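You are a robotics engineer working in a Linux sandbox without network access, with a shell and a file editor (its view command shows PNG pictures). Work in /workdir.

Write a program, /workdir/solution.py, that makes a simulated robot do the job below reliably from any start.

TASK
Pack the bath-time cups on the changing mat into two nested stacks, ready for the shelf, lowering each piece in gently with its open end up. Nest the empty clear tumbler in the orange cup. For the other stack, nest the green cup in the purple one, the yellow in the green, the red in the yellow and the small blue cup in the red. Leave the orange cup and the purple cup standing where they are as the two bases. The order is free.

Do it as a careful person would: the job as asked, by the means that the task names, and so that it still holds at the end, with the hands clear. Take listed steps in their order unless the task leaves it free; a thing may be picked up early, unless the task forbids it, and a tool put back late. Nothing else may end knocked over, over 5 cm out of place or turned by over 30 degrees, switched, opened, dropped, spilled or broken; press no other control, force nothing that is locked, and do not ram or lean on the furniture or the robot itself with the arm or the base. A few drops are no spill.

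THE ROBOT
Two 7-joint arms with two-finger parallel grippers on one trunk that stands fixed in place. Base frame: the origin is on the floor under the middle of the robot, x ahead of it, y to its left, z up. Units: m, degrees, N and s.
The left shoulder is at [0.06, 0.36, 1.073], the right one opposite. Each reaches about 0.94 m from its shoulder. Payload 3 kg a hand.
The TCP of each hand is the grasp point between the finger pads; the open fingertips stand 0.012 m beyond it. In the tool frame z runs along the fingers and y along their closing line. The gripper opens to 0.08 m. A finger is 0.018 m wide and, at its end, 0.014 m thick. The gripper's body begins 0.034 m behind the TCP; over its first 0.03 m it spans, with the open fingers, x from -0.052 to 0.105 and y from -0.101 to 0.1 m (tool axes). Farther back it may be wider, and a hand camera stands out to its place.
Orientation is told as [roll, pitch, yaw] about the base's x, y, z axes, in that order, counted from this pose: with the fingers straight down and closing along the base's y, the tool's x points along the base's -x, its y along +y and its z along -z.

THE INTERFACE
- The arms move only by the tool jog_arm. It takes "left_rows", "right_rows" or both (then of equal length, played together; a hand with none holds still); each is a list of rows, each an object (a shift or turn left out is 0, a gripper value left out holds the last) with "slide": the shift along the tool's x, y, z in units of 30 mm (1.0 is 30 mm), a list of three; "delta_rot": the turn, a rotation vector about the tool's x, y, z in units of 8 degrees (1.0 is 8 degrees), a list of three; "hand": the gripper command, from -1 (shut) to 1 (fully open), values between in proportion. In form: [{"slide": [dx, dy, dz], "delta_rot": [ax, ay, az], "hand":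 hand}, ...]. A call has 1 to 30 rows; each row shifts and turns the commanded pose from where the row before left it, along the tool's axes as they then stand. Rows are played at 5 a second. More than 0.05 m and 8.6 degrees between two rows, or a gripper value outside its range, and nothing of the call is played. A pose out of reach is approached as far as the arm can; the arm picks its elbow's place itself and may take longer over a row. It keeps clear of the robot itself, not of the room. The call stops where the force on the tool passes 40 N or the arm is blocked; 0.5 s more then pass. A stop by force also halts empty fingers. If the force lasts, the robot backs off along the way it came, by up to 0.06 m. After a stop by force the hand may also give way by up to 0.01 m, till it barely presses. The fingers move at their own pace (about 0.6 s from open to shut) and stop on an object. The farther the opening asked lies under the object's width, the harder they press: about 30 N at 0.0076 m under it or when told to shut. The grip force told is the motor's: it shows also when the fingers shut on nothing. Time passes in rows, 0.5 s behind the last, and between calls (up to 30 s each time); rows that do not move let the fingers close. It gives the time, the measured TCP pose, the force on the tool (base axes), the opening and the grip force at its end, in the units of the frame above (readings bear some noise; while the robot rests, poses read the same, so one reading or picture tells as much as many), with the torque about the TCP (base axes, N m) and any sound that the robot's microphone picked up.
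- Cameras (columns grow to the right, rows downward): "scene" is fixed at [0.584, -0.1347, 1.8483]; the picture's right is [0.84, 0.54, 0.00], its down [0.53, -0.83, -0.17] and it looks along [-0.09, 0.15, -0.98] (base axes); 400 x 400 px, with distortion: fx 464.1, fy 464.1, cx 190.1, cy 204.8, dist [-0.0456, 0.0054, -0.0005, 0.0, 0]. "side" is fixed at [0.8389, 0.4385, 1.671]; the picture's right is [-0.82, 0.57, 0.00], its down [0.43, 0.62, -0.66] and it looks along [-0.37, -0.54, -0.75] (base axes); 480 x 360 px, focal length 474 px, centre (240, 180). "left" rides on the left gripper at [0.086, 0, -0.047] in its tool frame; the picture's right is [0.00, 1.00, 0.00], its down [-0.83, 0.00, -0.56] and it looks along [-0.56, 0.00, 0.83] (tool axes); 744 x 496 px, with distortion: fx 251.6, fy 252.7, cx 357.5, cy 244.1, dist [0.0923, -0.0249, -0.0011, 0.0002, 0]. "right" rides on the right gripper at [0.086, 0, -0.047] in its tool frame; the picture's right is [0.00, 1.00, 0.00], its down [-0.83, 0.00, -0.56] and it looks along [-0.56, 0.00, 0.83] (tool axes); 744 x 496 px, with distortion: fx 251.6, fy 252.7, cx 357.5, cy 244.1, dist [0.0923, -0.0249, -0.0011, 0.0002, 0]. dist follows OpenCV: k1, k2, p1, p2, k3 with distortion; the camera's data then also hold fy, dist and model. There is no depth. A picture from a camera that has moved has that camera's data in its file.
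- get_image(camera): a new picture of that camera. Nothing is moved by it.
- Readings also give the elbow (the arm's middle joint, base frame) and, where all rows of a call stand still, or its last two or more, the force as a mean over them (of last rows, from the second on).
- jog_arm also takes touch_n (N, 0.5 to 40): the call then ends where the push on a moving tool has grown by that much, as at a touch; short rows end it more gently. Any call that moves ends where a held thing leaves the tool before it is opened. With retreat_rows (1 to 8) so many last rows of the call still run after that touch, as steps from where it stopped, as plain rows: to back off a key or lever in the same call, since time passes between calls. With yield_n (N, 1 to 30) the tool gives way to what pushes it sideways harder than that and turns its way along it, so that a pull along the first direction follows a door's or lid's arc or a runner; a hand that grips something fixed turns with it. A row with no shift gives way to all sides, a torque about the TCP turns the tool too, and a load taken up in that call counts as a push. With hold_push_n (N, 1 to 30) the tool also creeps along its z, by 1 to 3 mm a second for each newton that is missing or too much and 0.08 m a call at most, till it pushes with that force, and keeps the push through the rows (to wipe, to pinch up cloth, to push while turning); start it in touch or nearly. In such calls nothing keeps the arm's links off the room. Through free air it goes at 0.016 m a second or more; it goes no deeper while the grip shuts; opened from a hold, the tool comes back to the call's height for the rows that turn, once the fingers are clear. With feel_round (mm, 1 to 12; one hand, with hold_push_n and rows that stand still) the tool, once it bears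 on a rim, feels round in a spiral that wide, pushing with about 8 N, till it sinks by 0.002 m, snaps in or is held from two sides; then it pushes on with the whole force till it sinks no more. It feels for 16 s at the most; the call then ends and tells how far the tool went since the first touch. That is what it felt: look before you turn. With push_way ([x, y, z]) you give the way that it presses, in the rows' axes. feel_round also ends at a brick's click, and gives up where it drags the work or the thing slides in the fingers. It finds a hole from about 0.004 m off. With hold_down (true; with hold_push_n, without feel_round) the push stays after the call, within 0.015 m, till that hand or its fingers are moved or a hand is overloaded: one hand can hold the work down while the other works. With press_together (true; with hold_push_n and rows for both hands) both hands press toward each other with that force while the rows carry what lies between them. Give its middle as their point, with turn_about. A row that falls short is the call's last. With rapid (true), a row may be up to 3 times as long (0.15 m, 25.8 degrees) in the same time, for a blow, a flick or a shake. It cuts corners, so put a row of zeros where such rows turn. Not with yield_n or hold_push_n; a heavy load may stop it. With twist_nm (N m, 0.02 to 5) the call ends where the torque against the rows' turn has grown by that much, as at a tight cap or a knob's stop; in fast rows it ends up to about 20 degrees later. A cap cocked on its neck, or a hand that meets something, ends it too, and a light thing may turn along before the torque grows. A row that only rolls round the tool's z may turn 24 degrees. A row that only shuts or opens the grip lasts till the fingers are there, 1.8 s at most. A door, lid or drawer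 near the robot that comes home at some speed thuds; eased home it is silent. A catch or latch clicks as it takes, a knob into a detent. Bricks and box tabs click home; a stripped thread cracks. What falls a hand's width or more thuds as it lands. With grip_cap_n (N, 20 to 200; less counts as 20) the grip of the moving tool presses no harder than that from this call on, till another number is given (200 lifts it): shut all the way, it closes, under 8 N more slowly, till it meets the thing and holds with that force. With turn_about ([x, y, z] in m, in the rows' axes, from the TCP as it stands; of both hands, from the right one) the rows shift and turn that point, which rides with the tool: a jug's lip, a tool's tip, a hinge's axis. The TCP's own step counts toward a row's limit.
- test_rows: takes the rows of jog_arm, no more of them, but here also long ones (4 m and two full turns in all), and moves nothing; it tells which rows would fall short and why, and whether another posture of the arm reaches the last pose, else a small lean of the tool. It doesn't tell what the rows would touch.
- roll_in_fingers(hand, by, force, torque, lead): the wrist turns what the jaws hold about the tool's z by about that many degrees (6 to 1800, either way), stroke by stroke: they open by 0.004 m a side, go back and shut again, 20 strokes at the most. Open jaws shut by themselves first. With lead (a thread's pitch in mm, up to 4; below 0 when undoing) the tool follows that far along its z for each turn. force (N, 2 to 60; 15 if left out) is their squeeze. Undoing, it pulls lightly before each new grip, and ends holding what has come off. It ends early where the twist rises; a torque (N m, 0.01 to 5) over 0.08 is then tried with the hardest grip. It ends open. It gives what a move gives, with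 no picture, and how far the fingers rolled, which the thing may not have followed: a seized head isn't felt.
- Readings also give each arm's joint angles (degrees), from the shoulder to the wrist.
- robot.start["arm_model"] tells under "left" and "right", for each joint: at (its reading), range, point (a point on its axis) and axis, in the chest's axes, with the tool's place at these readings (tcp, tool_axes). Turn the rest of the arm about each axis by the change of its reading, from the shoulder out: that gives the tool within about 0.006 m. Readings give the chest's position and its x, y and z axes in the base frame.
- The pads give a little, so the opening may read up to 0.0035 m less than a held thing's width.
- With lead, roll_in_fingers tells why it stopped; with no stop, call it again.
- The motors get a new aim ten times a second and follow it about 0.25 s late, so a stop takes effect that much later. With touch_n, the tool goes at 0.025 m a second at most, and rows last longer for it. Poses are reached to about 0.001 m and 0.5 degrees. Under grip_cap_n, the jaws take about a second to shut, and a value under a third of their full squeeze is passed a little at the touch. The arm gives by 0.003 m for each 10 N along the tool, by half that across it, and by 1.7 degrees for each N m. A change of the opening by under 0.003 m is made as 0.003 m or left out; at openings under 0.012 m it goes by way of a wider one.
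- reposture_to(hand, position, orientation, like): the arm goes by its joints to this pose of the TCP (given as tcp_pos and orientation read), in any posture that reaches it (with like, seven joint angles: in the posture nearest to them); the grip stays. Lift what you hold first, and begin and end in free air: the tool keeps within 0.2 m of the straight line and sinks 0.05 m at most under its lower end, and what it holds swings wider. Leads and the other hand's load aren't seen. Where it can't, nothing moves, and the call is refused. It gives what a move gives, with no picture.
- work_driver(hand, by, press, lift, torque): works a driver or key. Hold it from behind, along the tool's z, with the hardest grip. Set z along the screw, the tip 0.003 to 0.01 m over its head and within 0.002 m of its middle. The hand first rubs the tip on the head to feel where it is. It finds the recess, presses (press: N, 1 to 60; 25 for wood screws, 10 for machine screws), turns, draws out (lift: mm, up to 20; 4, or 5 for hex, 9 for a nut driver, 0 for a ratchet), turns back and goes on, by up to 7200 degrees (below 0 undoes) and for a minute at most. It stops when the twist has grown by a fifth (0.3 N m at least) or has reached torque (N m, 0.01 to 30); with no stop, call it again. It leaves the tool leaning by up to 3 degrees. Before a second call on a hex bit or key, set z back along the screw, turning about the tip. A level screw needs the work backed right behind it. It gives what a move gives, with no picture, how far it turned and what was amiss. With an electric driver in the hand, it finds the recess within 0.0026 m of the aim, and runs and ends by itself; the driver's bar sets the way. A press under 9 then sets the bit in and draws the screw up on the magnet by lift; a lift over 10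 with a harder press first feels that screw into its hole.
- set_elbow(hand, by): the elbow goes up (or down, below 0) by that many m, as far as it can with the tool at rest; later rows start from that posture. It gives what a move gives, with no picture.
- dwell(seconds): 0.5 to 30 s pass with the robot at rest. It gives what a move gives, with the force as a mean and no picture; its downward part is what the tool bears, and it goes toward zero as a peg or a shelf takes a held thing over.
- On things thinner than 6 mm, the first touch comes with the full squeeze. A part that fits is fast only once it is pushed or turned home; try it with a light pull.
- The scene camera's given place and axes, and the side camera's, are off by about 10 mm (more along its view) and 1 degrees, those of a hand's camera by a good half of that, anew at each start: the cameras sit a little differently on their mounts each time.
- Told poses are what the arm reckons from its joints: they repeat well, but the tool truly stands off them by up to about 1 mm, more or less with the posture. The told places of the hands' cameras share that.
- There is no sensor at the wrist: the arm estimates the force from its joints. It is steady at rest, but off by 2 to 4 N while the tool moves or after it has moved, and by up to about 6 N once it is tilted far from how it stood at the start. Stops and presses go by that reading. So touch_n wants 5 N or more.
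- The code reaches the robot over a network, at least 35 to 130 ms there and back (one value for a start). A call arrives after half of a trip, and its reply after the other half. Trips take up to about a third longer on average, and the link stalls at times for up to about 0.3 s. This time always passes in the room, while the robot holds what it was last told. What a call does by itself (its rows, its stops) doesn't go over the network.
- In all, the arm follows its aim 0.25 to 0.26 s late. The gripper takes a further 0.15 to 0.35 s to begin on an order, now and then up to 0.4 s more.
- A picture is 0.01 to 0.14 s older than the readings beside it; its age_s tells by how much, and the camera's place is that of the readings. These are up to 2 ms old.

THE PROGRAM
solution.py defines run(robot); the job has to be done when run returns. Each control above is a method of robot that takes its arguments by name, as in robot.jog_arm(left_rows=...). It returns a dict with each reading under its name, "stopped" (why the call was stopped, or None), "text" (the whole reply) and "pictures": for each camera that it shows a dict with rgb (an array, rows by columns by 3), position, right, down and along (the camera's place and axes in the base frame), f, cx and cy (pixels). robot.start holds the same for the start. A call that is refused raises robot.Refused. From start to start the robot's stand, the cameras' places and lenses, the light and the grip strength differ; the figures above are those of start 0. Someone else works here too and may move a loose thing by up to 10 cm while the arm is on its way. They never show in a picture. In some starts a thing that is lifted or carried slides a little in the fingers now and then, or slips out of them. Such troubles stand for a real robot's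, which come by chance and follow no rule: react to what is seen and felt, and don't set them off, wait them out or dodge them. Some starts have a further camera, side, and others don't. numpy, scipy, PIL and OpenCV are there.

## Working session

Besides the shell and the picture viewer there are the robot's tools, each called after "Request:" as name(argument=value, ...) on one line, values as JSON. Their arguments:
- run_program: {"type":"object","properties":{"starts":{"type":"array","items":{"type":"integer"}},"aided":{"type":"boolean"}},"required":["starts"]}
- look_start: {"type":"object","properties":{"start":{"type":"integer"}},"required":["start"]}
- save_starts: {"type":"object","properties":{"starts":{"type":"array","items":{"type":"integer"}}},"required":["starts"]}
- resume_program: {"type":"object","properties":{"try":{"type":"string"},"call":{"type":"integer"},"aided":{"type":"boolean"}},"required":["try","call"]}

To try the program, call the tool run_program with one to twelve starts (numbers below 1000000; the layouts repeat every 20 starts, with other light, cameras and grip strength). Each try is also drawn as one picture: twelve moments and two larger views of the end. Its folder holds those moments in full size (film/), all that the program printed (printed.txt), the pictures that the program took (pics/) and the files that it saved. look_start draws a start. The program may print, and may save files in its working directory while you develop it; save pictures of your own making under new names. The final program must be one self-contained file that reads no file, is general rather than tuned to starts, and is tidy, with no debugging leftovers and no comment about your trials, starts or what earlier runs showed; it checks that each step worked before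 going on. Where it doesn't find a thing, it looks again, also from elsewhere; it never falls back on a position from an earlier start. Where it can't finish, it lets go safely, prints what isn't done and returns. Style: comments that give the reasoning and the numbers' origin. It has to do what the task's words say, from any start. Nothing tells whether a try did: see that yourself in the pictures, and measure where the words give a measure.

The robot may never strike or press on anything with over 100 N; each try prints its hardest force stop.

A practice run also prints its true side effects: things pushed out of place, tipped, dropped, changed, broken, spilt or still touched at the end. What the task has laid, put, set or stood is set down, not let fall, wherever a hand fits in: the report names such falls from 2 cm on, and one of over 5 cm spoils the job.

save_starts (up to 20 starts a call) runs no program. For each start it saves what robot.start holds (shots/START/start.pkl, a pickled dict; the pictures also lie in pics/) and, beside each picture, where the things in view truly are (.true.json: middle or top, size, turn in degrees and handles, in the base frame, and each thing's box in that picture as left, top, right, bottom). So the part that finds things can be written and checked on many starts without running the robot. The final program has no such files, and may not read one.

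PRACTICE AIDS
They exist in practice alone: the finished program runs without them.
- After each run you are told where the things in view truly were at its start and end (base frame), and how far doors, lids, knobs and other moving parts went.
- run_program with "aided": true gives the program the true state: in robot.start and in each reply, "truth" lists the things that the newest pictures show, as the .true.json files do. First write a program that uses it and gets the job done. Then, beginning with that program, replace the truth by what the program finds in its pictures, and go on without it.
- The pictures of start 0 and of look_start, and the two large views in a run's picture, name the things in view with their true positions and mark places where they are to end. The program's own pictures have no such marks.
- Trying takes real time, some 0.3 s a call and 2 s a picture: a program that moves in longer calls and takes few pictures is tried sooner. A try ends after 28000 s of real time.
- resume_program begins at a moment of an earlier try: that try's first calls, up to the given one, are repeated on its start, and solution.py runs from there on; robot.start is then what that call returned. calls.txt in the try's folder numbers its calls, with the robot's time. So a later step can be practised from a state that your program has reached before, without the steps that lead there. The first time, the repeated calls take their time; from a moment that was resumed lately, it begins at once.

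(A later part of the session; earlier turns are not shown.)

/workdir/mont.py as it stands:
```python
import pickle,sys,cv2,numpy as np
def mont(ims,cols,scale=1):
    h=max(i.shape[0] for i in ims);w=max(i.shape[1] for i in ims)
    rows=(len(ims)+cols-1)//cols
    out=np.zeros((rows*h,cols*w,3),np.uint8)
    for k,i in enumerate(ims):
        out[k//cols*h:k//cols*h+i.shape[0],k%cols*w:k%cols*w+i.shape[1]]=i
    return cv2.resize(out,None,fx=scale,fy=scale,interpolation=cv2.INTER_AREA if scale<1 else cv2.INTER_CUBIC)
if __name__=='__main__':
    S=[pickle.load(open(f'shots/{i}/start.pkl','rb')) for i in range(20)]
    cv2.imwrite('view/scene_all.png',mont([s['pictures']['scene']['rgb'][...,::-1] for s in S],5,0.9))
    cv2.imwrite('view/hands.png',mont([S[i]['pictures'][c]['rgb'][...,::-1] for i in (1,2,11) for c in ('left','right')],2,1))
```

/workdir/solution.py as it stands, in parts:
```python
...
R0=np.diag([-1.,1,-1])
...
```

Request:
run_program(starts=[0], aided=true)

```text
start 0: the program ran to its end; ended at 73 s after 45 calls; force stops 0; side effects: none; picture: runs/003_start0/film.png
truly, at the start (base frame, m): toothbrush glass middle [0.615, -0.148, 0.982], turned -45.0 degrees; stacking cup middle [0.742, 0.092, 0.949], turned -45.0 degrees; stacking cup middle [0.573, 0.064, 0.949], turned -45.0 degrees; stacking cup middle [0.658, 0.007, 0.949], turned -45.0 degrees; stacking cup middle [0.714, -0.078, 0.949], turned -45.0 degrees; stacking cup middle [0.509, -0.028, 0.949], turned -45.0 degrees; stacking cup middle [0.573, -0.078, 0.949], turned -45.0 degrees; changing mat middle [0.746, 0.1, 0.949], turned -42.0 degrees; wash corner light switch middle [0.664, -0.613, 1.12], turned to 7.0 degrees (shut -7.0, open 7.0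)
truly, at the end (base frame, m): toothbrush glass middle [0.615, -0.15, 0.982], turned -43.0 degrees; stacking cup middle [0.742, 0.092, 0.949], turned -45.0 degrees; stacking cup middle [0.509, -0.029, 0.99], turned -64.0 degrees; stacking cup middle [0.66, 0.008, 0.949], turned -46.0 degrees; stacking cup middle [0.714, -0.078, 0.949], turned -45.0 degrees; stacking cup middle [0.509, -0.028, 0.949], turned -45.0 degrees; stacking cup middle [0.573, -0.078, 0.949], turned -45.0 degrees; changing mat middle [0.746, 0.1, 0.949], turned -42.0 degrees; wash corner light switch middle [0.664, -0.613, 1.12], turned to 7.0 degrees (shut -7.0, open 7.0); baby powder flip cap middle [1.039, -0.022, 1.014], turned to -0.0 degrees (shut 0.0, open 150.0); lid middle [1.006, -0.171, 0.983], turned -45.0 degrees; baby powder bottle middle [1.039, -0.021, 0.954], turned -45.0 degrees; laundry light switch middle [0.69, -0.638, 1.12], turned to 7.0 degrees (shut -7.0, open 7.0); barrier cream tub middle [1.006, -0.171, 0.94], turned -45.0 degrees; cold water stop valve handle middle [1.08, -0.089, 1.023], turned to 90.0 degrees (shut 0.0, open 90.0)
truly, parts that move: wash corner light switch turns from -7 (shut) to 7 (open) degrees: 7 at the start, 7 to 7 on the way, 7 at the end; baby powder flip cap turns from 0 (shut) to 150 (open) degrees: -0 at the start, -0 to -0 on the way, -0 at the end; washing machine start button slides from 0 (shut) to 2 (open) mm: -0 at the start, -0 to -0 on the way, -0 at the end; cold water stop valve handle turns from 0 (shut) to 90 (open) degrees: 90 at the start, 90 to 90 on the way, 90 at the end; baby lotion flip cap turns from 0 (shut) to 150 (open) degrees: -0 at the start, -0 to -0 on the way, -0 at the end; laundry light switch turns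 from -7 (shut) to 7 (open) degrees: 7 at the start, 7 to 7 on the way, 7 at the end
 the force on the tool changed by as much as was asked; the commanded pose now lies on the row's line, as far along as the tool got []
grip 0.0000 -> t 61.5 [0.5089, -0.0281, 1.0015] [0.1, 0.3, 45.2] F [0.1, -0.4, -0.1] gap 0.0 0.0 None []
go [ 0.509 -0.028  1.06 ] -> t 63.3 [0.5089, -0.0283, 1.0594] [-0.1, -0.1, 44.9] F [1.2, -0.1, 0.3] gap 0.0 0.0 None []
      toothbrush glass [0.615, -0.15, 0.982] [0.064, 0.061, 0.105] 0 [0.929, 1.034]
      stacking cup [0.742, 0.092, 0.949] [0.083, 0.079, 0.04] 0 [0.929, 0.969]
      stacking cup [0.509, -0.029, 0.99] [0.069, 0.066, 0.04] 0 [0.969, 1.01]
      stacking cup [0.66, 0.008, 0.949] [0.076, 0.072, 0.04] 0 [0.929, 0.969]
      stacking cup [0.714, -0.078, 0.949] [0.062, 0.059, 0.04] 0 [0.929, 0.969]
      stacking cup [0.509, -0.028, 0.949] [0.055, 0.052, 0.04] 0 [0.929, 0.969]
      stacking cup [0.573, -0.078, 0.949] [0.048, 0.046, 0.04] 0 [0.929, 0.969]
go [0.6576 0.007  1.06  ] -> t 65.6 [0.6575, 0.0068, 1.0601] [0.2, 0.0, 63.0] F [1.8, -0.9, 0.9] gap 0.0 0.1 None []
go [0.6576 0.007  0.99  ] -> t 69.8 [0.6577, 0.0064, 0.9902] [0.1, -0.1, 63.0] F [1.3, -0.4, -0.5] gap 0.0 0.0 None []
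      toothbrush glass [0.615, -0.15, 0.982] [0.064, 0.061, 0.105] 0 [0.929, 1.034]
      stacking cup [0.742, 0.092, 0.949] [0.083, 0.079, 0.04] 0 [0.929, 0.969]
      stacking cup [0.509, -0.029, 0.99] [0.069, 0.066, 0.04] 0 [0.969, 1.01]
      stacking cup [0.66, 0.008, 0.949] [0.076, 0.072, 0.04] 0 [0.929, 0.969]
      stacking cup [0.714, -0.078, 0.949] [0.062, 0.059, 0.04] 0 [0.929, 0.969]
      stacking cup [0.509, -0.028, 0.949] [0.055, 0.052, 0.04] 0 [0.929, 0.969]
      stacking cup [0.573, -0.078, 0.949] [0.048, 0.046, 0.04] 0 [0.929, 0.969]
grip 0.0680 -> t 71.3 [0.6579, 0.0066, 0.9904] [-0.1, 0.0, 63.0] F [1.2, 0.7, -0.8] gap 0.0682 0.1 None []
go [0.6576 0.007  1.11  ] -> t 73.1 [0.6574, 0.0068, 1.1103] [-0.1, 0.0, 63.0] F [0.5, 0.2, 0.2] gap 0.0682 0.0 None []
      toothbrush glass [0.615, -0.15, 0.982] [0.064, 0.061, 0.105] 0 [0.929, 1.034]
      stacking cup [0.742, 0.092, 0.949] [0.083, 0.079, 0.04] 0 [0.929, 0.969]
      stacking cup [0.509, -0.029, 0.99] [0.069, 0.066, 0.04] 0 [0.969, 1.01]
      stacking cup [0.66, 0.008, 0.949] [0.076, 0.072, 0.04] 0 [0.929, 0.969]
      stacking cup [0.714, -0.078, 0.949] [0.062, 0.059, 0.04] 0 [0.929, 0.969]
      stacking cup [0.509, -0.028, 0.949] [0.055, 0.052, 0.04] 0 [0.929, 0.969]
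      stacking cup [0.573, -0.078, 0.949] [0.048, 0.046, 0.04] 0 [0.929, 0.969]
```

```bash
cd /workdir; grep -v "glass\|0.083, 0.079\|0.048, 0.046\|0.055, 0.052\|0.062, 0.059" runs/003_start0/printed.txt | cut -c1-330 | sed 's/stopped in row.*/STOP/' | head -40;  python3 -c "
import pickle,cv2
from mont import mont
L=pickle.load(open('runs/003_start0/exp2.pkl','rb'))
cv2.imwrite('view/a.png',mont([list(l['pictures'].values())[0]['rgb'][...,::-1] for l in L[:6]],2))
"
```

```text
go [ 0.5  -0.2   1.15] -> t 1.4 [0.4998, -0.1998, 1.1493] [-0.1, -0.1, 0.0] F [1.3, 0.4, -0.3] gap 0.08 0.1 None []
go [0.5  0.03 1.17] -> t 4.6 [0.5001, 0.0295, 1.1704] [0.0, -50.1, -90.0] F [-0.5, -1.5, 1.4] gap 0.08 0.1 None []
go [ 0.5  -0.2   1.15] -> t 7.7 [0.5001, -0.1995, 1.1501] [0.1, 0.1, 90.3] F [1.0, 0.7, 0.8] gap 0.08 0.1 None []
go [ 0.4  -0.36  1.25] -> t 10.8 [0.3989, -0.3601, 1.249] [0.1, 0.0, -0.2] F [0.2, 0.6, 0.7] gap 0.08 0.1 None []
go [0.573 0.064 1.15 ] -> t 15.1 [0.5721, 0.0649, 1.1502] [-0.1, -0.2, 45.2] F [-0.4, -0.9, 0.8] gap 0.08 0.1 None []
go [0.573 0.064 1.06 ] -> t 16.7 [0.5731, 0.0643, 1.0593] [0.1, 0.3, 45.0] F [-0.1, 0.0, 0.8] gap 0.08 0.0 None []
go [0.573 0.064 1.   ] -> t 17.7 [0.5734, 0.0634, 0.9998] [0.0, -0.2, 45.0] F [1.7, 0.9, -0.2] gap 0.08 0.0 None []
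go [0.573 0.064 0.969] -> t 19.5 [0.5731, 0.0636, 0.9695] [0.0, -0.2, 45.0] F [0.2, -0.3, 0.8] gap 0.08 0.1 None []
grip 0.0000 -> t 20.9 [0.573, 0.0637, 0.9697] [-0.1, -0.2, 45.0] F [0.2, -0.3, 0.8] gap 0.0678 16.9 None []
go [0.573 0.064 1.03 ] -> t 22.9 [0.5734, 0.0646, 1.0297] [0.0, 0.2, 45.0] F [1.3, -1.1, -0.8] gap 0.0678 16.5 None []
      stacking cup [0.573, 0.064, 1.009] [0.069, 0.066, 0.04] 0 [0.989, 1.03]
      stacking cup [0.658, 0.007, 0.949] [0.076, 0.072, 0.04] 0 [0.929, 0.969]
go [0.6576 0.007  1.03  ] -> t 24.8 [0.6574, 0.0065, 1.0297] [0.0, 0.2, 44.9] F [0.6, -0.3, 0.3] gap 0.0678 16.2 None []
go [0.6576 0.007  0.96  ] -> t 28.4 [0.6574, 0.0062, 0.9824] [0.0, 0.3, 45.0] F [1.3, -0.9, 0.3] gap 0.0678 17.1 STOP
      stacking cup [0.657, 0.006, 0.962] [0.069, 0.066, 0.04] 0 [0.941, 0.982]
      stacking cup [0.657, 0.006, 0.949] [0.076, 0.072, 0.04] 0 [0.929, 0.969]
grip 0.0800 -> t 29.7 [0.6574, 0.0062, 0.9823] [0.0, 0.3, 45.0] F [1.4, -0.8, 0.1] gap 0.0797 0.2 None []
go [0.6576 0.007  1.08  ] -> t 31.3 [0.6566, 0.0068, 1.079] [-0.1, -0.2, 45.0] F [1.6, -0.6, 1.1] gap 0.0797 0.1 None []
      stacking cup [0.657, 0.006, 0.959] [0.069, 0.066, 0.04] 0 [0.939, 0.98]
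      stacking cup [0.657, 0.006, 0.949] [0.076, 0.072, 0.04] 0 [0.929, 0.969]
go [ 0.714 -0.078  1.06 ] -> t 33.1 [0.7094, -0.0727, 1.0606] [-0.1, -0.2, 45.0] F [1.8, -1.2, 2.0] gap 0.0749 0.0 None []
go [ 0.714 -0.078  1.   ] -> t 34.3 [0.7135, -0.077, 1.0012] [0.0, -0.2, 45.0] F [0.6, -0.6, 1.2] gap 0.0749 0.2 None []
go [ 0.714 -0.078  0.969] -> t 36.2 [0.7134, -0.0785, 0.9843] [0.0, 0.7, 45.0] F [1.1, -0.3, 1.7] gap 0.0749 0.1 STOP
grip 0.0000 -> t 39.4 [0.7135, -0.0782, 0.9844] [0.2, 0.5, 44.9] F [2.3, 0.2, 3.5] gap 0.0 21.8 None []
go [ 0.714 -0.078  1.04 ] -> t 41.2 [0.7137, -0.0775, 1.0397] [-0.1, -0.4, 44.9] F [1.0, 1.0, 1.2] gap 0.0 22.3 None []
      stacking cup [0.657, 0.006, 0.96] [0.069, 0.066, 0.04] 0 [0.939, 0.98]
      stacking cup [0.657, 0.006, 0.949] [0.076, 0.072, 0.04] 0 [0.929, 0.969]
go [0.6576 0.007  1.04  ] -> t 43.2 [0.6578, 0.0065, 1.04] [0.1, 0.3, 63.3] F [1.9, -0.2, -0.1] gap 0.0 22.0 None []
go [0.6576 0.007  0.97  ] -> t 47.4 [0.6578, 0.0063, 0.9692] [0.0, -0.2, 62.7] F [1.5, -1.5, 0.4] gap 0.0 22.4 None []
      stacking cup [0.657, 0.006, 0.96] [0.069, 0.066, 0.04] 0 [0.939, 0.98]
      stacking cup [0.657, 0.006, 0.949] [0.076, 0.072, 0.04] 0 [0.929, 0.969]
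grip 0.0750 -> t 53.1 [0.6578, 0.0065, 0.9699] [-0.3, -0.3, 62.8] F [0.1, -1.3, 2.5] gap 0.0243 0.0 None []
go [0.6576 0.007  1.09  ] -> t 55.1 [0.6575, 0.0066, 1.0905] [0.2, -0.1, 63.1] F [1.0, 0.0, -0.3] gap 0.0256 0.0 None []
      stacking cup [0.658, 0.006, 1.078] [0.069, 0.066, 0.04] 0 [1.058, 1.099]
      stacking cup [0.66, 0.008, 0.949] [0.076, 0.072, 0.04] 0 [0.929, 0.969]
go [ 0.509 -0.028  1.06 ] -> t 57.8 [0.5096, -0.0272, 1.0593] [0.0, -0.2, 44.9] F [0.2, 0.2, -0.8] gap 0.0256 0.0 None []
go [ 0.509 -0.028  1.   ] -> t 58.8 [0.5088, -0.0286, 1.0018] [-0.3, 0.3, 44.8] F [-0.9, 0.3, 4.0] gap 0.0256 0.1 None []
go [ 0.509 -0.028  0.969] -> t 59.9 [0.5089, -0.0283, 1.0016] [-0.1, -0.2, 44.7] F [0.6, -0.2, 0.2] gap 0.0256 0.2 STOP
grip 0.0000 -> t 61.5 [0.5089, -0.0281, 1.0015] [0.1, 0.3, 45.2] F [0.1, -0.4, -0.1] gap 0.0 0.0 None []
go [ 0.509 -0.028  1.06 ] -> t 63.3 [0.5089, -0.0283, 1.0594] [-0.1, -0.1, 44.9] F [1.2, -0.1, 0.3] gap 0.0 0.0 None []
```

View /workdir/view/a.png

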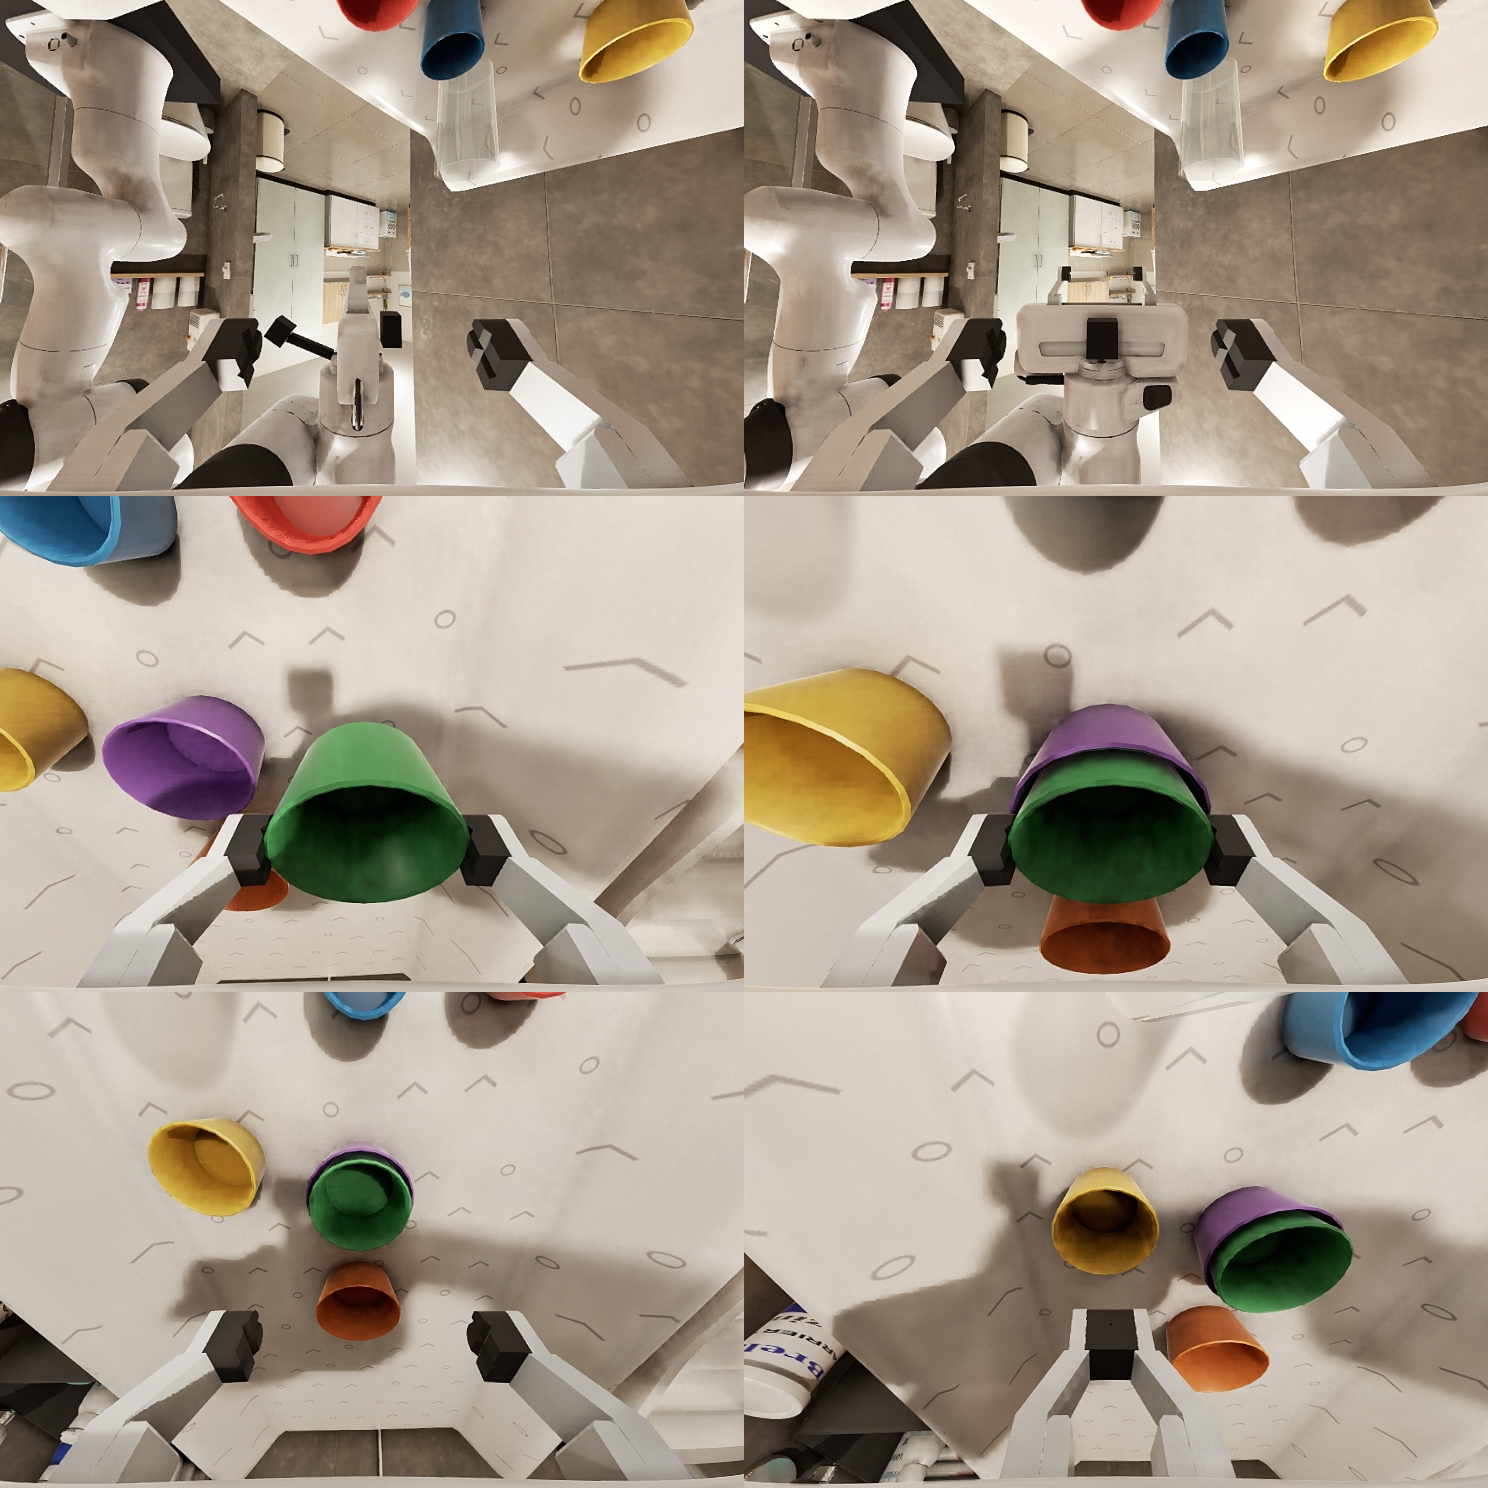

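```bash
cd /workdir; grep "^{" runs/003_start0/printed.txt | sed "s/'truth'.*//" | cut -c1-900; cat > kin.py <<'E'
import numpy as np,pickle
from scipy.spatial.transform import Rotation as Rot
s=pickle.load(open('shots/0/start.pkl','rb'))
for a in ('left','right'):
    m=s['arm_model'][a]; P=np.array(m['point']); print(a,np.linalg.norm(P[2]-P[1]),np.linalg.norm(P[3]-P[1]),np.linalg.norm(P[4]-P[3]),np.linalg.norm(np.array(m['tcp'])-P[4]))
E
python3 kin.py
```

```text
{'stopped': None, 'text': 'left hand would fall short: row 2, 3 (row 2: the arm is stretched; short by 0.071 m and 0.0 degrees; another posture of the arm reaches the last pose)', 'left hand would fall short': 'row 2, 3 (row 2: the arm is stretched; short by 0.071 m and 0.0 degrees; another posture of the arm reaches the last pose)', 
{'stopped': None, 'text': 'every row is in reach', 'every row is in reach': '', 
left 0.31601218330944136 0.3265508536200755 0.3927157878160744 0.22492358702457155
right 0.31598022089997974 0.32657153887012264 0.3926951616712383 0.22498808857359534
```

```bash
cd /workdir; cat > aided1.py <<'E'
import pickle
import numpy as np
from scipy.spatial import ConvexHull
from scipy.spatial.transform import Rotation as Rot
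UP=np.array([0,0,1.]); R0=np.diag([-1.,1,-1])
def ori(rpy): return Rot.from_euler('xyz',rpy,degrees=True).as_matrix()@R0
def tool_axes(heading,tilt): return ori([0,-tilt,heading])
WIDTH={'orange':.083,'purple':.076,'green':.069,'yellow':.062,'red':.055,'blue':.048,'tumbler':.064}
HEIGHT={n:.04 for n in WIDTH}; HEIGHT['tumbler']=.105
JOBS=[('tumbler','orange'),('green','purple'),('yellow','green'),('red','yellow'),('blue','red')]
def box(x,y,z,step=0.01):
    ax=[np.linspace(a,b,int(np.ceil((b-a)/step))+1) for a,b in (x,y,z)]
    g=np.stack(np.meshgrid(*ax,indexing='ij'),-1); m=np.ones(g.shape[:3],bool); m[1:-1,1:-1,1:-1]=False
    return g[m]
BODY=np.vstack([box((-.028,.028),(-.102,.102),(-.094,-.034),.015),box((-.053,-.028),(-.018,.018),(-.08,-.034),.012),box((.03,.112),(-.022,.022),(-.085,-.034),.014),box((-.05,.05),(-.05,.05),(-.26,-.1),.035)])
def fingers(gap):
    return np.array([[x,s*(gap/2+t*(.014+(.012-z)*.26)),z] for x in(-.01,0,.01) for s in(-1,1) for t in(0,.5,1) for z in(.012,0,-.012,-.024,-.034)])
def wrap(a): return (a+180)%360-180
class Arm:
    def __init__(s,job,side):
        s.job=job;s.side=side;s.robot=job.robot
        st=s.robot.start; m=st['arm_model'][side]
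        s.shoulder=np.array(st['chest position'])+np.array(m['point'][1]); s.sign=1 if side=='right' else -1
    def read(s,k): return s.job.reading[s.side+'_'+k]
    def pose(s): return np.array(s.read('tcp_pos')),ori(s.read('orientation'))
    def heading_now(s):
        p,R=s.pose(); return s.unwound(p,np.degrees(np.arctan2(-R[0,1],R[1,1])))
    def azimuth(s,p): d=p-s.shoulder; return np.degrees(np.arctan2(d[1],d[0]))
    def unwound(s,p,h):
        a=s.azimuth(p); return a+s.sign*45+wrap(h-a-s.sign*45)
    def strain(s,p,h,t):
        R=tool_axes(h,t); z=R[:,2]; f=p-0.207*z-s.shoulder
        a=f@z; b=np.sqrt(f@f-a*a); d=np.hypot(a,b-0.088)
        roll=s.sign*(s.unwound(p,h)-s.azimuth(p))
        return max((d-0.685)/0.025,(0.27-d)/0.035,(roll-180)/18,(-85-roll)/22,0)
    def rows(s,way,step=0.04,gap=None,long=False):
        p,R=s.pose(); h=s.heading_now(); t=np.degrees(np.arcsin(R[2,0]))*-1
        rows=[]
        for q,h2,t2 in way:
            h2=s.unwound(q,h2); turn=np.hypot(h2-h,t2-t)
            n=int(max(1,np.ceil(np.linalg.norm(q-p)/(0.15 if long else step)),np.ceil(turn/(40 if long else 7.5))))
            for i in range(1,n+1):
                Rn=tool_axes(h+(h2-h)*i/n,t+(t2-t)*i/n)
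                row={'slide':(R.T@(q-p)/n/0.03).tolist(),'delta_rot':(Rot.from_matrix(R.T@Rn).as_rotvec(degrees=True)/8).tolist()}
                if gap is not None: row['hand']=gap/0.04-1
                rows.append(row); R=Rn
            p,h,t=q,h2,t2
        return rows
    def can(s,way):
        r=s.robot.test_rows(**{s.side+'_rows':s.rows(way,long=True)})
        ok='every row is in reach' in r['text']
        if not ok: s.job.log('   test:',r['text'])
        return ok
    def play(s,rows,**kw):
        for i in range(0,len(rows),30):
            s.job.reading=s.robot.jog_arm(**{s.side+'_rows':rows[i:i+30]},**kw)
            r=s.job.reading
            s.job.log('  jog',r['t'],s.read('tcp_pos'),s.read('orientation'),'gap',s.read('finger_gap'),s.read('grip_force'),'F',s.read('force'),'q',s.read('joint angles'),r['stopped'],[l for l in r['text'].split('\n') if not l.startswith(('left_','right_','t:','chest','left joints','right joints','stopped'))])
            if r['stopped']: return r['stopped']
    def go(s,way,step=0.04,gap=None,**kw): return s.play(s.rows(way,step,gap),**kw)
    def grip(s,gap,**kw): s.play([{'hand':gap/0.04-1}],**kw)
class Job:
    def __init__(s,robot):
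        s.robot=robot;s.reading=robot.start;s.f=open('log.txt','w');s.data=[]
        s.arms={k:Arm(s,k) for k in('left','right')};s.th={};s.tilt={}
        s.take(robot.start)
        s.mat=min(p[2] for p in s.th.values()); s.hull=ConvexHull([p[:2] for p in s.th.values()]).equations
    def log(s,*a): print(*a,file=s.f,flush=True)
    def take(s,r):
        for t in r['truth']:
            if t['name'] in('stacking cup','toothbrush glass'):
                n=min(WIDTH,key=lambda n:abs(WIDTH[n]-t['size'][0])+abs(HEIGHT[n]-t['size'][2]))
                p=np.array(t['centre'])-UP*HEIGHT[n]/2
                if n in s.th and (np.linalg.norm(p-s.th[n])>0.0015 or t['tilt']>2): s.log('     truth',n,p.round(3),'tilt',t['tilt'],'yaw',t['yaw'],'rel tcp',(np.array(t['centre'])+UP*HEIGHT[n]/2-s.arm.pose()[0]).round(4))
                s.th[n]=p;s.tilt[n]=t['tilt']
    def look(s,tag):
        r=s.robot.get_image(camera=s.arm.side); s.log(' look',tag); s.take(r)
        s.data.append(dict(tag=tag,side=s.arm.side,pic=r['pictures'][s.arm.side],truth=r['truth'],reading={k:v for k,v in s.reading.items() if k not in('pictures','truth','arm_model')}))
    def clearance(s,pts,skip=()):
        out=np.maximum(0,(pts[:,:2]@s.hull[:,:2].T+s.hull[:,2]).max(1)-0.05)
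        c=(pts[:,2]-s.mat-np.minimum(out,0.07)).min()
        for n,p in s.th.items():
            if n in skip: continue
            dr=np.linalg.norm(pts[:,:2]-p[:2],axis=1)-WIDTH[n]/2; dz=pts[:,2]-p[2]-HEIGHT[n]
            c=min(c,np.where((dr>0)&(dz>0),np.hypot(dr,dz),np.maximum(dr,dz)).min())
        return c
    def plan(s,arm,n,into):
        w=WIDTH[n];gap=min(0.08,w+0.016);F=fingers(gap);plans=[]
        seat=s.th[into]+UP*0.01
        stack=[m for m in s.th if np.linalg.norm(s.th[m][:2]-seat[:2])<0.01]
        rise=s.th[into][2]+HEIGHT[into]+0.018
        for t in range(-55,56,5):
            depth=0.002 if n!='tumbler' else float(np.clip((0.026-w/2*abs(np.sin(np.radians(t))))/np.cos(np.radians(t)),0.002,0.02))
            off=UP*(HEIGHT[n]-depth)
            ends=[]
            for p,skip in((s.th[n],[n]),(seat,[n]+stack)):
                row=[]
                for h in range(-180,180,10):
                    q=p+off; st=max(arm.strain(q,h,t),arm.strain(np.r_[p[:2],rise]+off,h,t))
                    if st>1: row.append(np.inf);continue
                    R=tool_axes(h,t)
                    c=min(s.clearance(BODY@R.T+q,[n]),s.clearance(F@R.T+q,skip))
                    row.append(np.inf if c<0.003 else st**2+2*max(0,1-c/0.02)**2+abs(arm.unwound(q,h)-arm.azimuth(q))/400)
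                ends.append(np.array(row))
            H=np.arange(-180,180,10)
            for i,h in enumerate(H):
                c=ends[0][i]+ends[1][i]+(t/(25 if n!='tumbler' else 45))**2
                if np.isfinite(c): plans.append((c,h,t,off,gap,rise))
        return sorted(plans,key=lambda p:p[0])
    def survey(s):
        a=s.arm;c=np.mean(list(s.th.values()),0);az=a.azimuth(c)
        for dh,t,dist in((-50,-10,0.27),(0,10,0.3),(60,-15,0.27),(10,-25,0.3)):
            for back in np.arange(0,0.2,0.02):
              for sg in(1,-1):
                R=tool_axes(az+dh,t); cam=c-R@np.array([-.56,0,.83])*dist
                p=cam-R@np.array([.086,0,-.047])-sg*back*np.array([np.cos(np.radians(az)),np.sin(np.radians(az)),0]); p[2]=max(p[2],s.mat+0.17)
                if a.strain(p,az+dh,t)<0.3: break
              else: continue
              break
            if a.can([(p,az+dh,t)]):
                a.go([(p,az+dh,t)],gap=0.08); s.look('survey')
    def run(s):
        cost={k:sum(min([p[0] for p in s.plan(a,n,'purple' if i else 'orange')]+[20]) for i,(n,_) in enumerate(JOBS[:3])) for k,a in s.arms.items()}
        s.log(cost)
        a=s.arm=s.arms[min(cost,key=cost.get)]; o=s.arms['left' if a.side=='right' else 'right']
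        o.go([(o.shoulder+[0.36,-o.sign*0.05,0.2],0,0)])
        s.survey()
        for n,into in JOBS:
            for k in range(3):
                if s.move(n,into): break
            else: print('failed',n); break
        pickle.dump(s.data,open('data.pkl','wb'))
    def move(s,n,into):
        a=s.arm; s.log('== move',n,into)
        if s.tilt[n]>10: return False
        for c,h,t,off,gap,rise in s.plan(a,n,into)[:12]:
            p=s.th[n].copy();q=s.th[into].copy();cur=a.pose()[0]
            hover=p+off+UP*0.06
            top=max(cur[2],hover[2],s.mat+0.13)
            way=[(np.r_[cur[:2],top],a.heading_now(),-np.degrees(np.arcsin(a.pose()[1][2,0]))),(np.r_[hover[:2],top],h,t),(hover,h,t)]
            if a.can(way+[(p+off,h,t),(np.r_[p[:2],rise]+off,h,t),(np.r_[q[:2],rise]+off,h,t),(q+off,h,t)]): break
        else: s.log('no plan'); return False
        s.log('plan',c,h,t,off,gap,rise)
        a.go(way,gap=gap); s.look('hover '+n)
        if np.linalg.norm(s.th[n]-p)>0.004: print('moved',n,'before hover'); return False
        if a.go([(p+off,h,t)],step=0.01,touch_n=7): 
            print('touch on the way down',n); s.look('touched '+n); a.go([(hover,h,t)]); s.look('up'); return False
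        s.look('around '+n)
        a.grip(0,grip_cap_n=20)
        if a.read('finger_gap')<WIDTH[n]-0.012: print('missed',n); a.grip(gap); a.go([(hover,h,t)]); s.look('up'); return False
        def lost(where,st):
            print('LOST',n,where,st); s.look('lost '+n); s.robot.dwell(seconds=1); a.go([(a.pose()[0]+UP*0.06,h,t)],gap=0.08); s.look('lost2 '+n); print('   now',s.th[n],s.tilt[n]); return False
        st=a.go([(np.r_[p[:2],rise]+off,h,t)],step=0.015)
        if st: return lost('lift',st)
        s.look('lifted '+n); print(n,'lifted',(s.th[n]+off-a.pose()[0]).round(3),s.tilt[n])
        q=s.th[into].copy()
        st=a.go([(np.r_[q[:2],rise]+off,h,t)],step=0.02)
        if st: return lost('carry',st)
        s.look('over '+n); print(n,'over',(s.th[n]+off-a.pose()[0]).round(3),s.tilt[n])
        if np.linalg.norm(s.th[into]-q)>0.004: print('target moved',into)
        q=s.th[into]+off-(s.th[n]+off-a.pose()[0])*[1,1,0]
        a.go([(np.r_[q[:2],rise+off[2]],h,t)])
        st=a.go([(q,h,t)],step=0.004,touch_n=5)
        s.look('seated '+n); z=s.th[n][2]
        a.grip(gap); a.go([(a.pose()[0]+UP*0.07,h,t)],step=0.02); s.look('after '+n)
        print(n,'h',h,'t',t,'seat',(s.th[n]-s.th[into]).round(3),s.tilt[n],'fell',round(z-s.th[n][2],3))
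        return np.linalg.norm((s.th[n]-s.th[into])[:2])<0.012
def run(robot):
    Job(robot).run()
E
cp aided1.py solution.py
```

```text
(no output)
```

Request:
run_program(starts=[0,1,11], aided=true)

```text
start 0: the program ran to its end; ended at 107 s after 93 calls; force stops 0; side effects: none; picture: runs/004_start0/film.png
truly, at the start (base frame, m): toothbrush glass middle [0.615, -0.148, 0.982], turned -45.0 degrees; stacking cup middle [0.742, 0.092, 0.949], turned -45.0 degrees; stacking cup middle [0.573, 0.064, 0.949], turned -45.0 degrees; stacking cup middle [0.658, 0.007, 0.949], turned -45.0 degrees; stacking cup middle [0.714, -0.078, 0.949], turned -45.0 degrees; stacking cup middle [0.509, -0.028, 0.949], turned -45.0 degrees; stacking cup middle [0.573, -0.078, 0.949], turned -45.0 degrees; changing mat middle [0.746, 0.1, 0.949], turned -42.0 degrees; wash corner light switch middle [0.664, -0.613, 1.12], turned to 7.0 degrees (shut -7.0, open 7.0)
truly, at the end (base frame, m): toothbrush glass middle [0.741, 0.092, 0.986], turned -45.0 degrees; stacking cup middle [0.743, 0.092, 0.949], turned -45.0 degrees; stacking cup middle [0.658, 0.007, 0.959], turned -45.0 degrees; stacking cup middle [0.658, 0.007, 0.949], turned -45.0 degrees; stacking cup middle [0.658, 0.007, 0.968], turned -44.0 degrees; stacking cup middle [0.658, 0.007, 0.978], turned -45.0 degrees; stacking cup middle [0.658, 0.007, 0.988], turned -45.0 degrees; changing mat middle [0.746, 0.1, 0.949], turned -42.0 degrees; wash corner light switch middle [0.664, -0.613, 1.12], turned to 7.0 degrees (shut -7.0, open 7.0); laundry light switch middle [0.69, -0.638, 1.12], turned to 7.0 degrees (shut -7.0, open 7.0); baby powder flip cap middle [1.039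, -0.022, 1.014], turned to -0.0 degrees (shut 0.0, open 150.0); lid middle [1.006, -0.171, 0.983], turned -45.0 degrees; baby powder bottle middle [1.039, -0.021, 0.954], turned -45.0 degrees; barrier cream tub middle [1.006, -0.171, 0.94], turned -45.0 degrees; cold water stop valve handle middle [1.08, -0.089, 1.023], turned to 90.0 degrees (shut 0.0, open 90.0); washing machine start button middle [0.803, -0.297, 0.795], slid to -0.0 (shut 0.0, open 0.002)
truly, parts that move: wash corner light switch turns from -7 (shut) to 7 (open) degrees: 7 at the start, 7 to 7 on the way, 7 at the end; baby powder flip cap turns from 0 (shut) to 150 (open) degrees: -0 at the start, -0 to -0 on the way, -0 at the end; washing machine start button slides from 0 (shut) to 2 (open) mm: -0 at the start, -0 to -0 on the way, -0 at the end; cold water stop valve handle turns from 0 (shut) to 90 (open) degrees: 90 at the start, 90 to 90 on the way, 90 at the end; baby lotion flip cap turns from 0 (shut) to 150 (open) degrees: -0 at the start, -0 to -0 on the way, -0 at the end; laundry light switch turns from -7 (shut) to 7 (open) degrees: 7 at the start, 7 to 7 on the way, 7 at the end
tumbler lifted [ 0.    -0.001  0.   ] 0
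tumbler over [ 0.001 -0.     0.001] 0
tumbler h -40 t 5 seat [-0.002  0.     0.005] 0 fell 0.0
green lifted [-0.001 -0.001  0.001] 0
green over [-0.001 -0.     0.   ] 0
green h 0 t 0 seat [0.    0.    0.011] 0 fell 0.005
yellow lifted [-0.001 -0.001 -0.001] 0
yellow over [ 0.    -0.001  0.   ] 0
yellow h 0 t 10 seat [0.   0.   0.01] 1 fell 0.006
red lifted [ 0. -0.  0.] 0
red over [ 0.001 -0.    -0.001] 0
red h 0 t 0 seat [0.   0.   0.01] 0 fell 0.004
blue lifted [-0.001 -0.001  0.001] 1
blue over [-0.001 -0.001  0.   ] 1
blue h 0 t 0 seat [0.   0.   0.01] 0 fell 0.005

start 1: the program ran to its end; ended at 39 s after 35 calls; force stops 0; side effects: none; picture: runs/004_start1/film.png
truly, at the start (base frame, m): toothbrush glass middle [0.28, -0.49, 0.982], turned -90.0 degrees; stacking cup middle [0.54, -0.41, 0.949], turned -90.0 degrees; stacking cup middle [0.4, -0.31, 0.949], turned -90.0 degrees; stacking cup middle [0.42, -0.41, 0.949], turned -90.0 degrees; stacking cup middle [0.4, -0.51, 0.949], turned -90.0 degrees; stacking cup middle [0.29, -0.33, 0.949], turned -90.0 degrees; stacking cup middle [0.3, -0.41, 0.949], turned -90.0 degrees; changing mat middle [0.548, -0.407, 0.949], turned -87.0 degrees; toothpaste dispenser tongue middle [0.892, -0.078, 1.206], slid to -0.0 (shut 0.0, open 0.016); toothpaste tube middle [0.905, -0.078, 1.333], turned -90.0 degrees; water heater stop valve handle middle [0.603, -0.776, 1.231], turned to 90.0 degrees (shut 0.0, open 90.0); basin tap lever middle [0.754, 0.258, 1.071], turned to -0.0 degrees (shut 0.0, open 22.0); face serum pump middle [0.881, 0.005, 1.083], slid to -0.0 (shut 0.0, open 0.014)
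truly, at the end (base frame, m): toothbrush glass middle [0.54, -0.411, 0.986], turned -90.0 degrees; stacking cup middle [0.54, -0.41, 0.949], turned -90.0 degrees; stacking cup middle [0.447, -0.338, 0.949], turned -90.0 degrees; stacking cup middle [0.42, -0.41, 0.949], turned -90.0 degrees; stacking cup middle [0.4, -0.51, 0.949], turned -90.0 degrees; stacking cup middle [0.29, -0.33, 0.949], turned -90.0 degrees; stacking cup middle [0.3, -0.41, 0.949], turned -90.0 degrees; changing mat middle [0.548, -0.407, 0.949], turned -87.0 degrees; patterned hand towel middle [0.53, 0.65, 1.201], its own corners [[0.404, 0.651, 1.012], [0.661, 0.637, 1.016], [0.655, 0.644, 1.045], [0.405, 0.656, 1.049]], 5% lying open; hand soap pump middle [0.758, 0.474, 1.063], slid to -0.0 (shut 0.0, open 0.014); basin tap lever middle [0.754, 0.258, 1.071], turned to -0.0 degrees (shut 0.0, open 22.0); baby powder flip cap middle [0.669, -0.7, 1.014], turned to -0.0 degrees (shut 0.0, open 150.0); baby powder bottle middle [0.67, -0.7, 0.954], turned -90.0 degrees; basin tap heat collar middle [0.765, 0.258, 1.047], turned to 0.0 degrees (shut -45.0, open 45.0)
truly, parts that move: toothpaste dispenser tongue slides from 0 (shut) to 16 (open) mm: -0 at the start, -0 to -0 on the way, -0 at the end; water heater stop valve handle turns from 0 (shut) to 90 (open) degrees: 90 at the start, 90 to 90 on the way, 90 at the end; basin tap lever turns from 0 (shut) to 22 (open) degrees: -0 at the start, -0 to -0 on the way, -0 at the end; face serum pump slides from 0 (shut) to 14 (open) mm: -0 at the start, -0 to -0 on the way, -0 at the end; hand soap pump slides from 0 (shut) to 14 (open) mm: -0 at the start, -0 to -0 on the way, -0 at the end; basin tap heat collar turns from -45 (shut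) to 45 (open) degrees: 0 at the start, 0 to 0 on the way, 0 at the end; baby powder flip cap turns from 0 (shut) to 150 (open) degrees: -0 at the start, -0 to -0 on the way, -0 at the end
tumbler lifted [-0.     0.    -0.001] 0
tumbler over [-0.     0.001 -0.001] 1
tumbler h -30 t -15 seat [ 0.    -0.001  0.005] 0 fell 0.0
moved green before hover
moved green before hover
failed green

start 11: the program ran to its end; ended at 31 s after 26 calls; force stops 0; side effects: tooth glass tipped; stacking cup was pushed out of place; picture: runs/004_start11/film.png
truly, at the start (base frame, m): toothbrush glass middle [0.63, -0.09, 0.982], turned -90.0 degrees; stacking cup middle [0.89, -0.01, 0.949], turned -90.0 degrees; stacking cup middle [0.75, 0.09, 0.949], turned -90.0 degrees; stacking cup middle [0.77, -0.01, 0.949], turned -90.0 degrees; stacking cup middle [0.75, -0.11, 0.949], turned -90.0 degrees; stacking cup middle [0.64, 0.07, 0.949], turned -90.0 degrees; stacking cup middle [0.65, -0.01, 0.949], turned -90.0 degrees
truly, at the end (base frame, m): toothbrush glass middle [0.837, -0.123, 0.958], turned 58.0 degrees; stacking cup middle [0.96, 0.015, 0.949], turned -64.0 degrees; stacking cup middle [0.75, 0.09, 0.949], turned -90.0 degrees; stacking cup middle [0.769, -0.013, 0.949], turned -88.0 degrees; stacking cup middle [0.75, -0.11, 0.949], turned -90.0 degrees; stacking cup middle [0.64, 0.07, 0.949], turned -90.0 degrees; stacking cup middle [0.65, -0.01, 0.949], turned -90.0 degrees; changing mat middle [0.898, -0.007, 0.949], turned -87.0 degrees; baby powder flip cap middle [1.019, -0.3, 1.014], turned to -0.0 degrees (shut 0.0, open 150.0); lid middle [0.89, -0.382, 0.983], turned -90.0 degrees; baby powder bottle middle [1.02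, -0.3, 0.954], turned -90.0 degrees; barrier cream tub middle [0.89, -0.382, 0.94], turned -90.0 degrees; cold water stop valve handle middle [1.001, -0.377, 1.023], turned to 90.0 degrees (shut 0.0, open 90.0); baby lotion flip cap middle [1.095, -0.35, 1.038], turned to -0.0 degrees (shut 0.0, open 150.0); lid middle [1.025, -0.37, 0.939], turned -60.0 degrees
truly, parts that move: washing machine start button slides from 0 (shut) to 2 (open) mm: -0 at the start, -0 to -0 on the way, -0 at the end; baby powder flip cap turns from 0 (shut) to 150 (open) degrees: -0 at the start, -0 to -0 on the way, -0 at the end; cold water stop valve handle turns from 0 (shut) to 90 (open) degrees: 90 at the start, 90 to 90 on the way, 90 at the end; baby lotion flip cap turns from 0 (shut) to 150 (open) degrees: -0 at the start, -0 to -0 on the way, -0 at the end
tumbler lifted [0.001 0.    0.001] 0
LOST tumbler carry stopped in row 11 (right hand): the arm was blocked; the commanded pose is now the measured one
   now [ 0.839  -0.12    0.9055] 87
failed tumbler
```

```bash
cd /workdir; cut -c1-260 runs/004_start11/log.txt; echo; grep -v "^  jog" runs/004_start1/log.txt | cut -c1-200; grep -c . runs/004_start1/calls.txt;  grep "^  jog" runs/004_start1/log.txt | tail -3 | cut -c1-200
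```

```text
{'left': np.float64(5.533185528291995), 'right': np.float64(5.318743828472645)}
  jog 3.4 [0.4194, 0.41, 1.2726] [-0.2, 0.0, 0.0] gap 0.08 0.1 F [-1.8, -0.9, 0.7] q [-1.1, -33.7, -4.7, 121.2, -2.4, 92.3, -5.2] None []
  jog 5.8 [0.6587, -0.0157, 1.115] [-0.4, 9.9, -22.3] gap 0.08 0.1 F [1.7, -0.2, 0.6] q [17.7, 32.1, 14.9, 66.5, -0.2, 88.6, 53.2] None []
 look survey
  jog 8.1 [0.6237, -0.0646, 1.1128] [0.2, -10.3, 27.7] gap 0.08 0.1 F [2.0, -0.4, -0.3] q [9.6, 8.7, 19.1, 104.6, -3.2, 56.9, 2.0] None []
 look survey
  jog 10.7 [0.6719, -0.0543, 1.118] [0.0, 15.3, 87.9] gap 0.08 0.0 F [-0.1, 0.4, 0.0] q [16.1, 32.4, 21.5, 66.6, -23.4, 92.4, -51.6] None []
 look survey
  jog 12.8 [0.5927, -0.0777, 1.1471] [0.2, 24.5, 37.5] gap 0.08 0.0 F [2.5, 0.6, 0.8] q [18.3, 28.3, 15.9, 66.3, -9.3, 110.9, -5.0] None []
 look survey
== move tumbler orange
plan 2.1659022900664815 -160 -50 [0.        0.        0.1026873] 0.08 0.987
  jog 18.9 [0.6299, -0.0902, 1.0924] [-0.1, 49.6, -159.8] gap 0.08 0.0 F [0.9, 2.6, -1.8] q [8.9, 3.1, 8.8, 128.2, -62.0, -1.8, -119.9] None []
 look hover tumbler
  jog 22.0 [0.6299, -0.0903, 1.0311] [0.0, 49.9, -159.8] gap 0.08 0.0 F [1.3, 1.8, -1.0] q [10.7, 10.9, 6.7, 118.8, -111.5, -1.4, -71.3] None []
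 look around tumbler
  jog 23.9 [0.6298, -0.0904, 1.0309] [0.0, 49.9, -160.4] gap 0.0609 17.3 F [0.9, 2.0, -1.5] q [11.0, 10.7, 6.5, 119.2, -110.4, -0.9, -72.0] None []
  jog 25.2 [0.6298, -0.0902, 1.09] [0.1, 50.2, -160.0] gap 0.0609 18.0 F [1.1, 0.5, -2.1] q [11.3, 3.5, 6.0, 127.0, -69.2, -1.9, -112.8] None []
 look lifted tumbler
     truth tumbler [ 0.631 -0.09   0.988] tilt 0 yaw -90.0 rel tcp [0.0012 0.0002 0.0035]
  jog 28.0 [0.8006, -0.0372, 1.0898] [0.1, 50.2, -159.9] gap 0.0609 17.8 F [1.3, 1.0, -2.5] q [4.4, 32.3, 19.7, 90.9, -45.7, 10.7, -142.1] stopped in row 11 (right hand): the arm was blocked; the commanded pose is now the measured one ['the right forearm leant
 look lost tumbler
     truth tumbler [ 0.801 -0.037  0.988] tilt 0 yaw -90.0 rel tcp [0.0004 0.0002 0.0037]
  jog 30.6 [0.801, -0.036, 1.1172] [0.5, 50.4, -159.7] gap 0.08 0.0 F [1.9, 1.6, -0.8] q [2.9, 30.9, 22.4, 90.0, -43.5, 13.4, -144.8] stopped in row 2 (right hand): the arm was blocked; the commanded pose is now the measured one ['the right forearm leant on so
 look lost2 tumbler
     truth tumbler [ 0.839 -0.12   0.906] tilt 87 yaw 58.0 rel tcp [ 0.038  -0.084  -0.1067]
     truth orange [0.96  0.015 0.929] tilt 0 yaw -64.0 rel tcp [ 0.159   0.051  -0.1482]
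     truth purple [ 0.769 -0.013  0.929] tilt 0 yaw -88.0 rel tcp [-0.032   0.023  -0.1482]
== move tumbler orange
== move tumbler orange

{'left': np.float64(25.183439824078583), 'right': np.float64(0.5620225041055155)}
 look survey
 look survey
 look survey
 look survey
== move tumbler orange
plan 0.17266658847975408 -30 -15 [0.         0.         0.08665719] 0.08 0.987
 look hover tumbler
 look around tumbler
 look lifted tumbler
     truth tumbler [ 0.28  -0.49   0.986] tilt 0 yaw -90.0 rel tcp [-0.0003  0.0001  0.0177]
 look over tumbler
     truth tumbler [ 0.539 -0.408  0.986] tilt 1 yaw -90.0 rel tcp [-0.0004  0.0005  0.0178]
 look seated tumbler
     truth tumbler [ 0.54  -0.411  0.934] tilt 0 yaw -90.0 rel tcp [-0.0006 -0.0001  0.0184]
 look after tumbler
== move green purple
plan 0.2186177066253156 -40 0 [0.    0.    0.038] 0.08 0.987
 look hover green
     truth green [ 0.441 -0.334  0.929] tilt 0 yaw -90.0 rel tcp [ 0.0414 -0.0238 -0.0574]
== move green purple
plan 2.3262766748500665 -60 10 [0.    0.    0.038] 0.08 0.987
 look hover green
     truth green [ 0.447 -0.338  0.929] tilt 0 yaw -90.0 rel tcp [ 0.0055 -0.0039 -0.0583]
== move green purple
no plan
35
  jog 33.5 [0.5403, -0.4107, 1.0901] [-0.3, 15.0, -30.2] gap 0.08 0.0 F [-0.5, -2.0, 2.6] q [0.0, -3.5, -7.9, 117.7, 4.9, 79.9, 20.9] None []
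  jog 36.3 [0.3996, -0.3102, 1.0264] [0.0, 0.2, -39.8] gap 0.08 0.1 F [0.2, -2.0, 2.1] q [3.2, -34.1, 5.1, 158.1, 3.7, 56.0, 45.1] None []
  jog 38.7 [0.4415, -0.3341, 1.0273] [0.1, -10.1, -59.9] gap 0.08 0.2 F [-2.7, -0.5, 1.6] q [-6.5, -29.0, 13.7, 155.1, -3.4, 49.0, 67.8] None []
```

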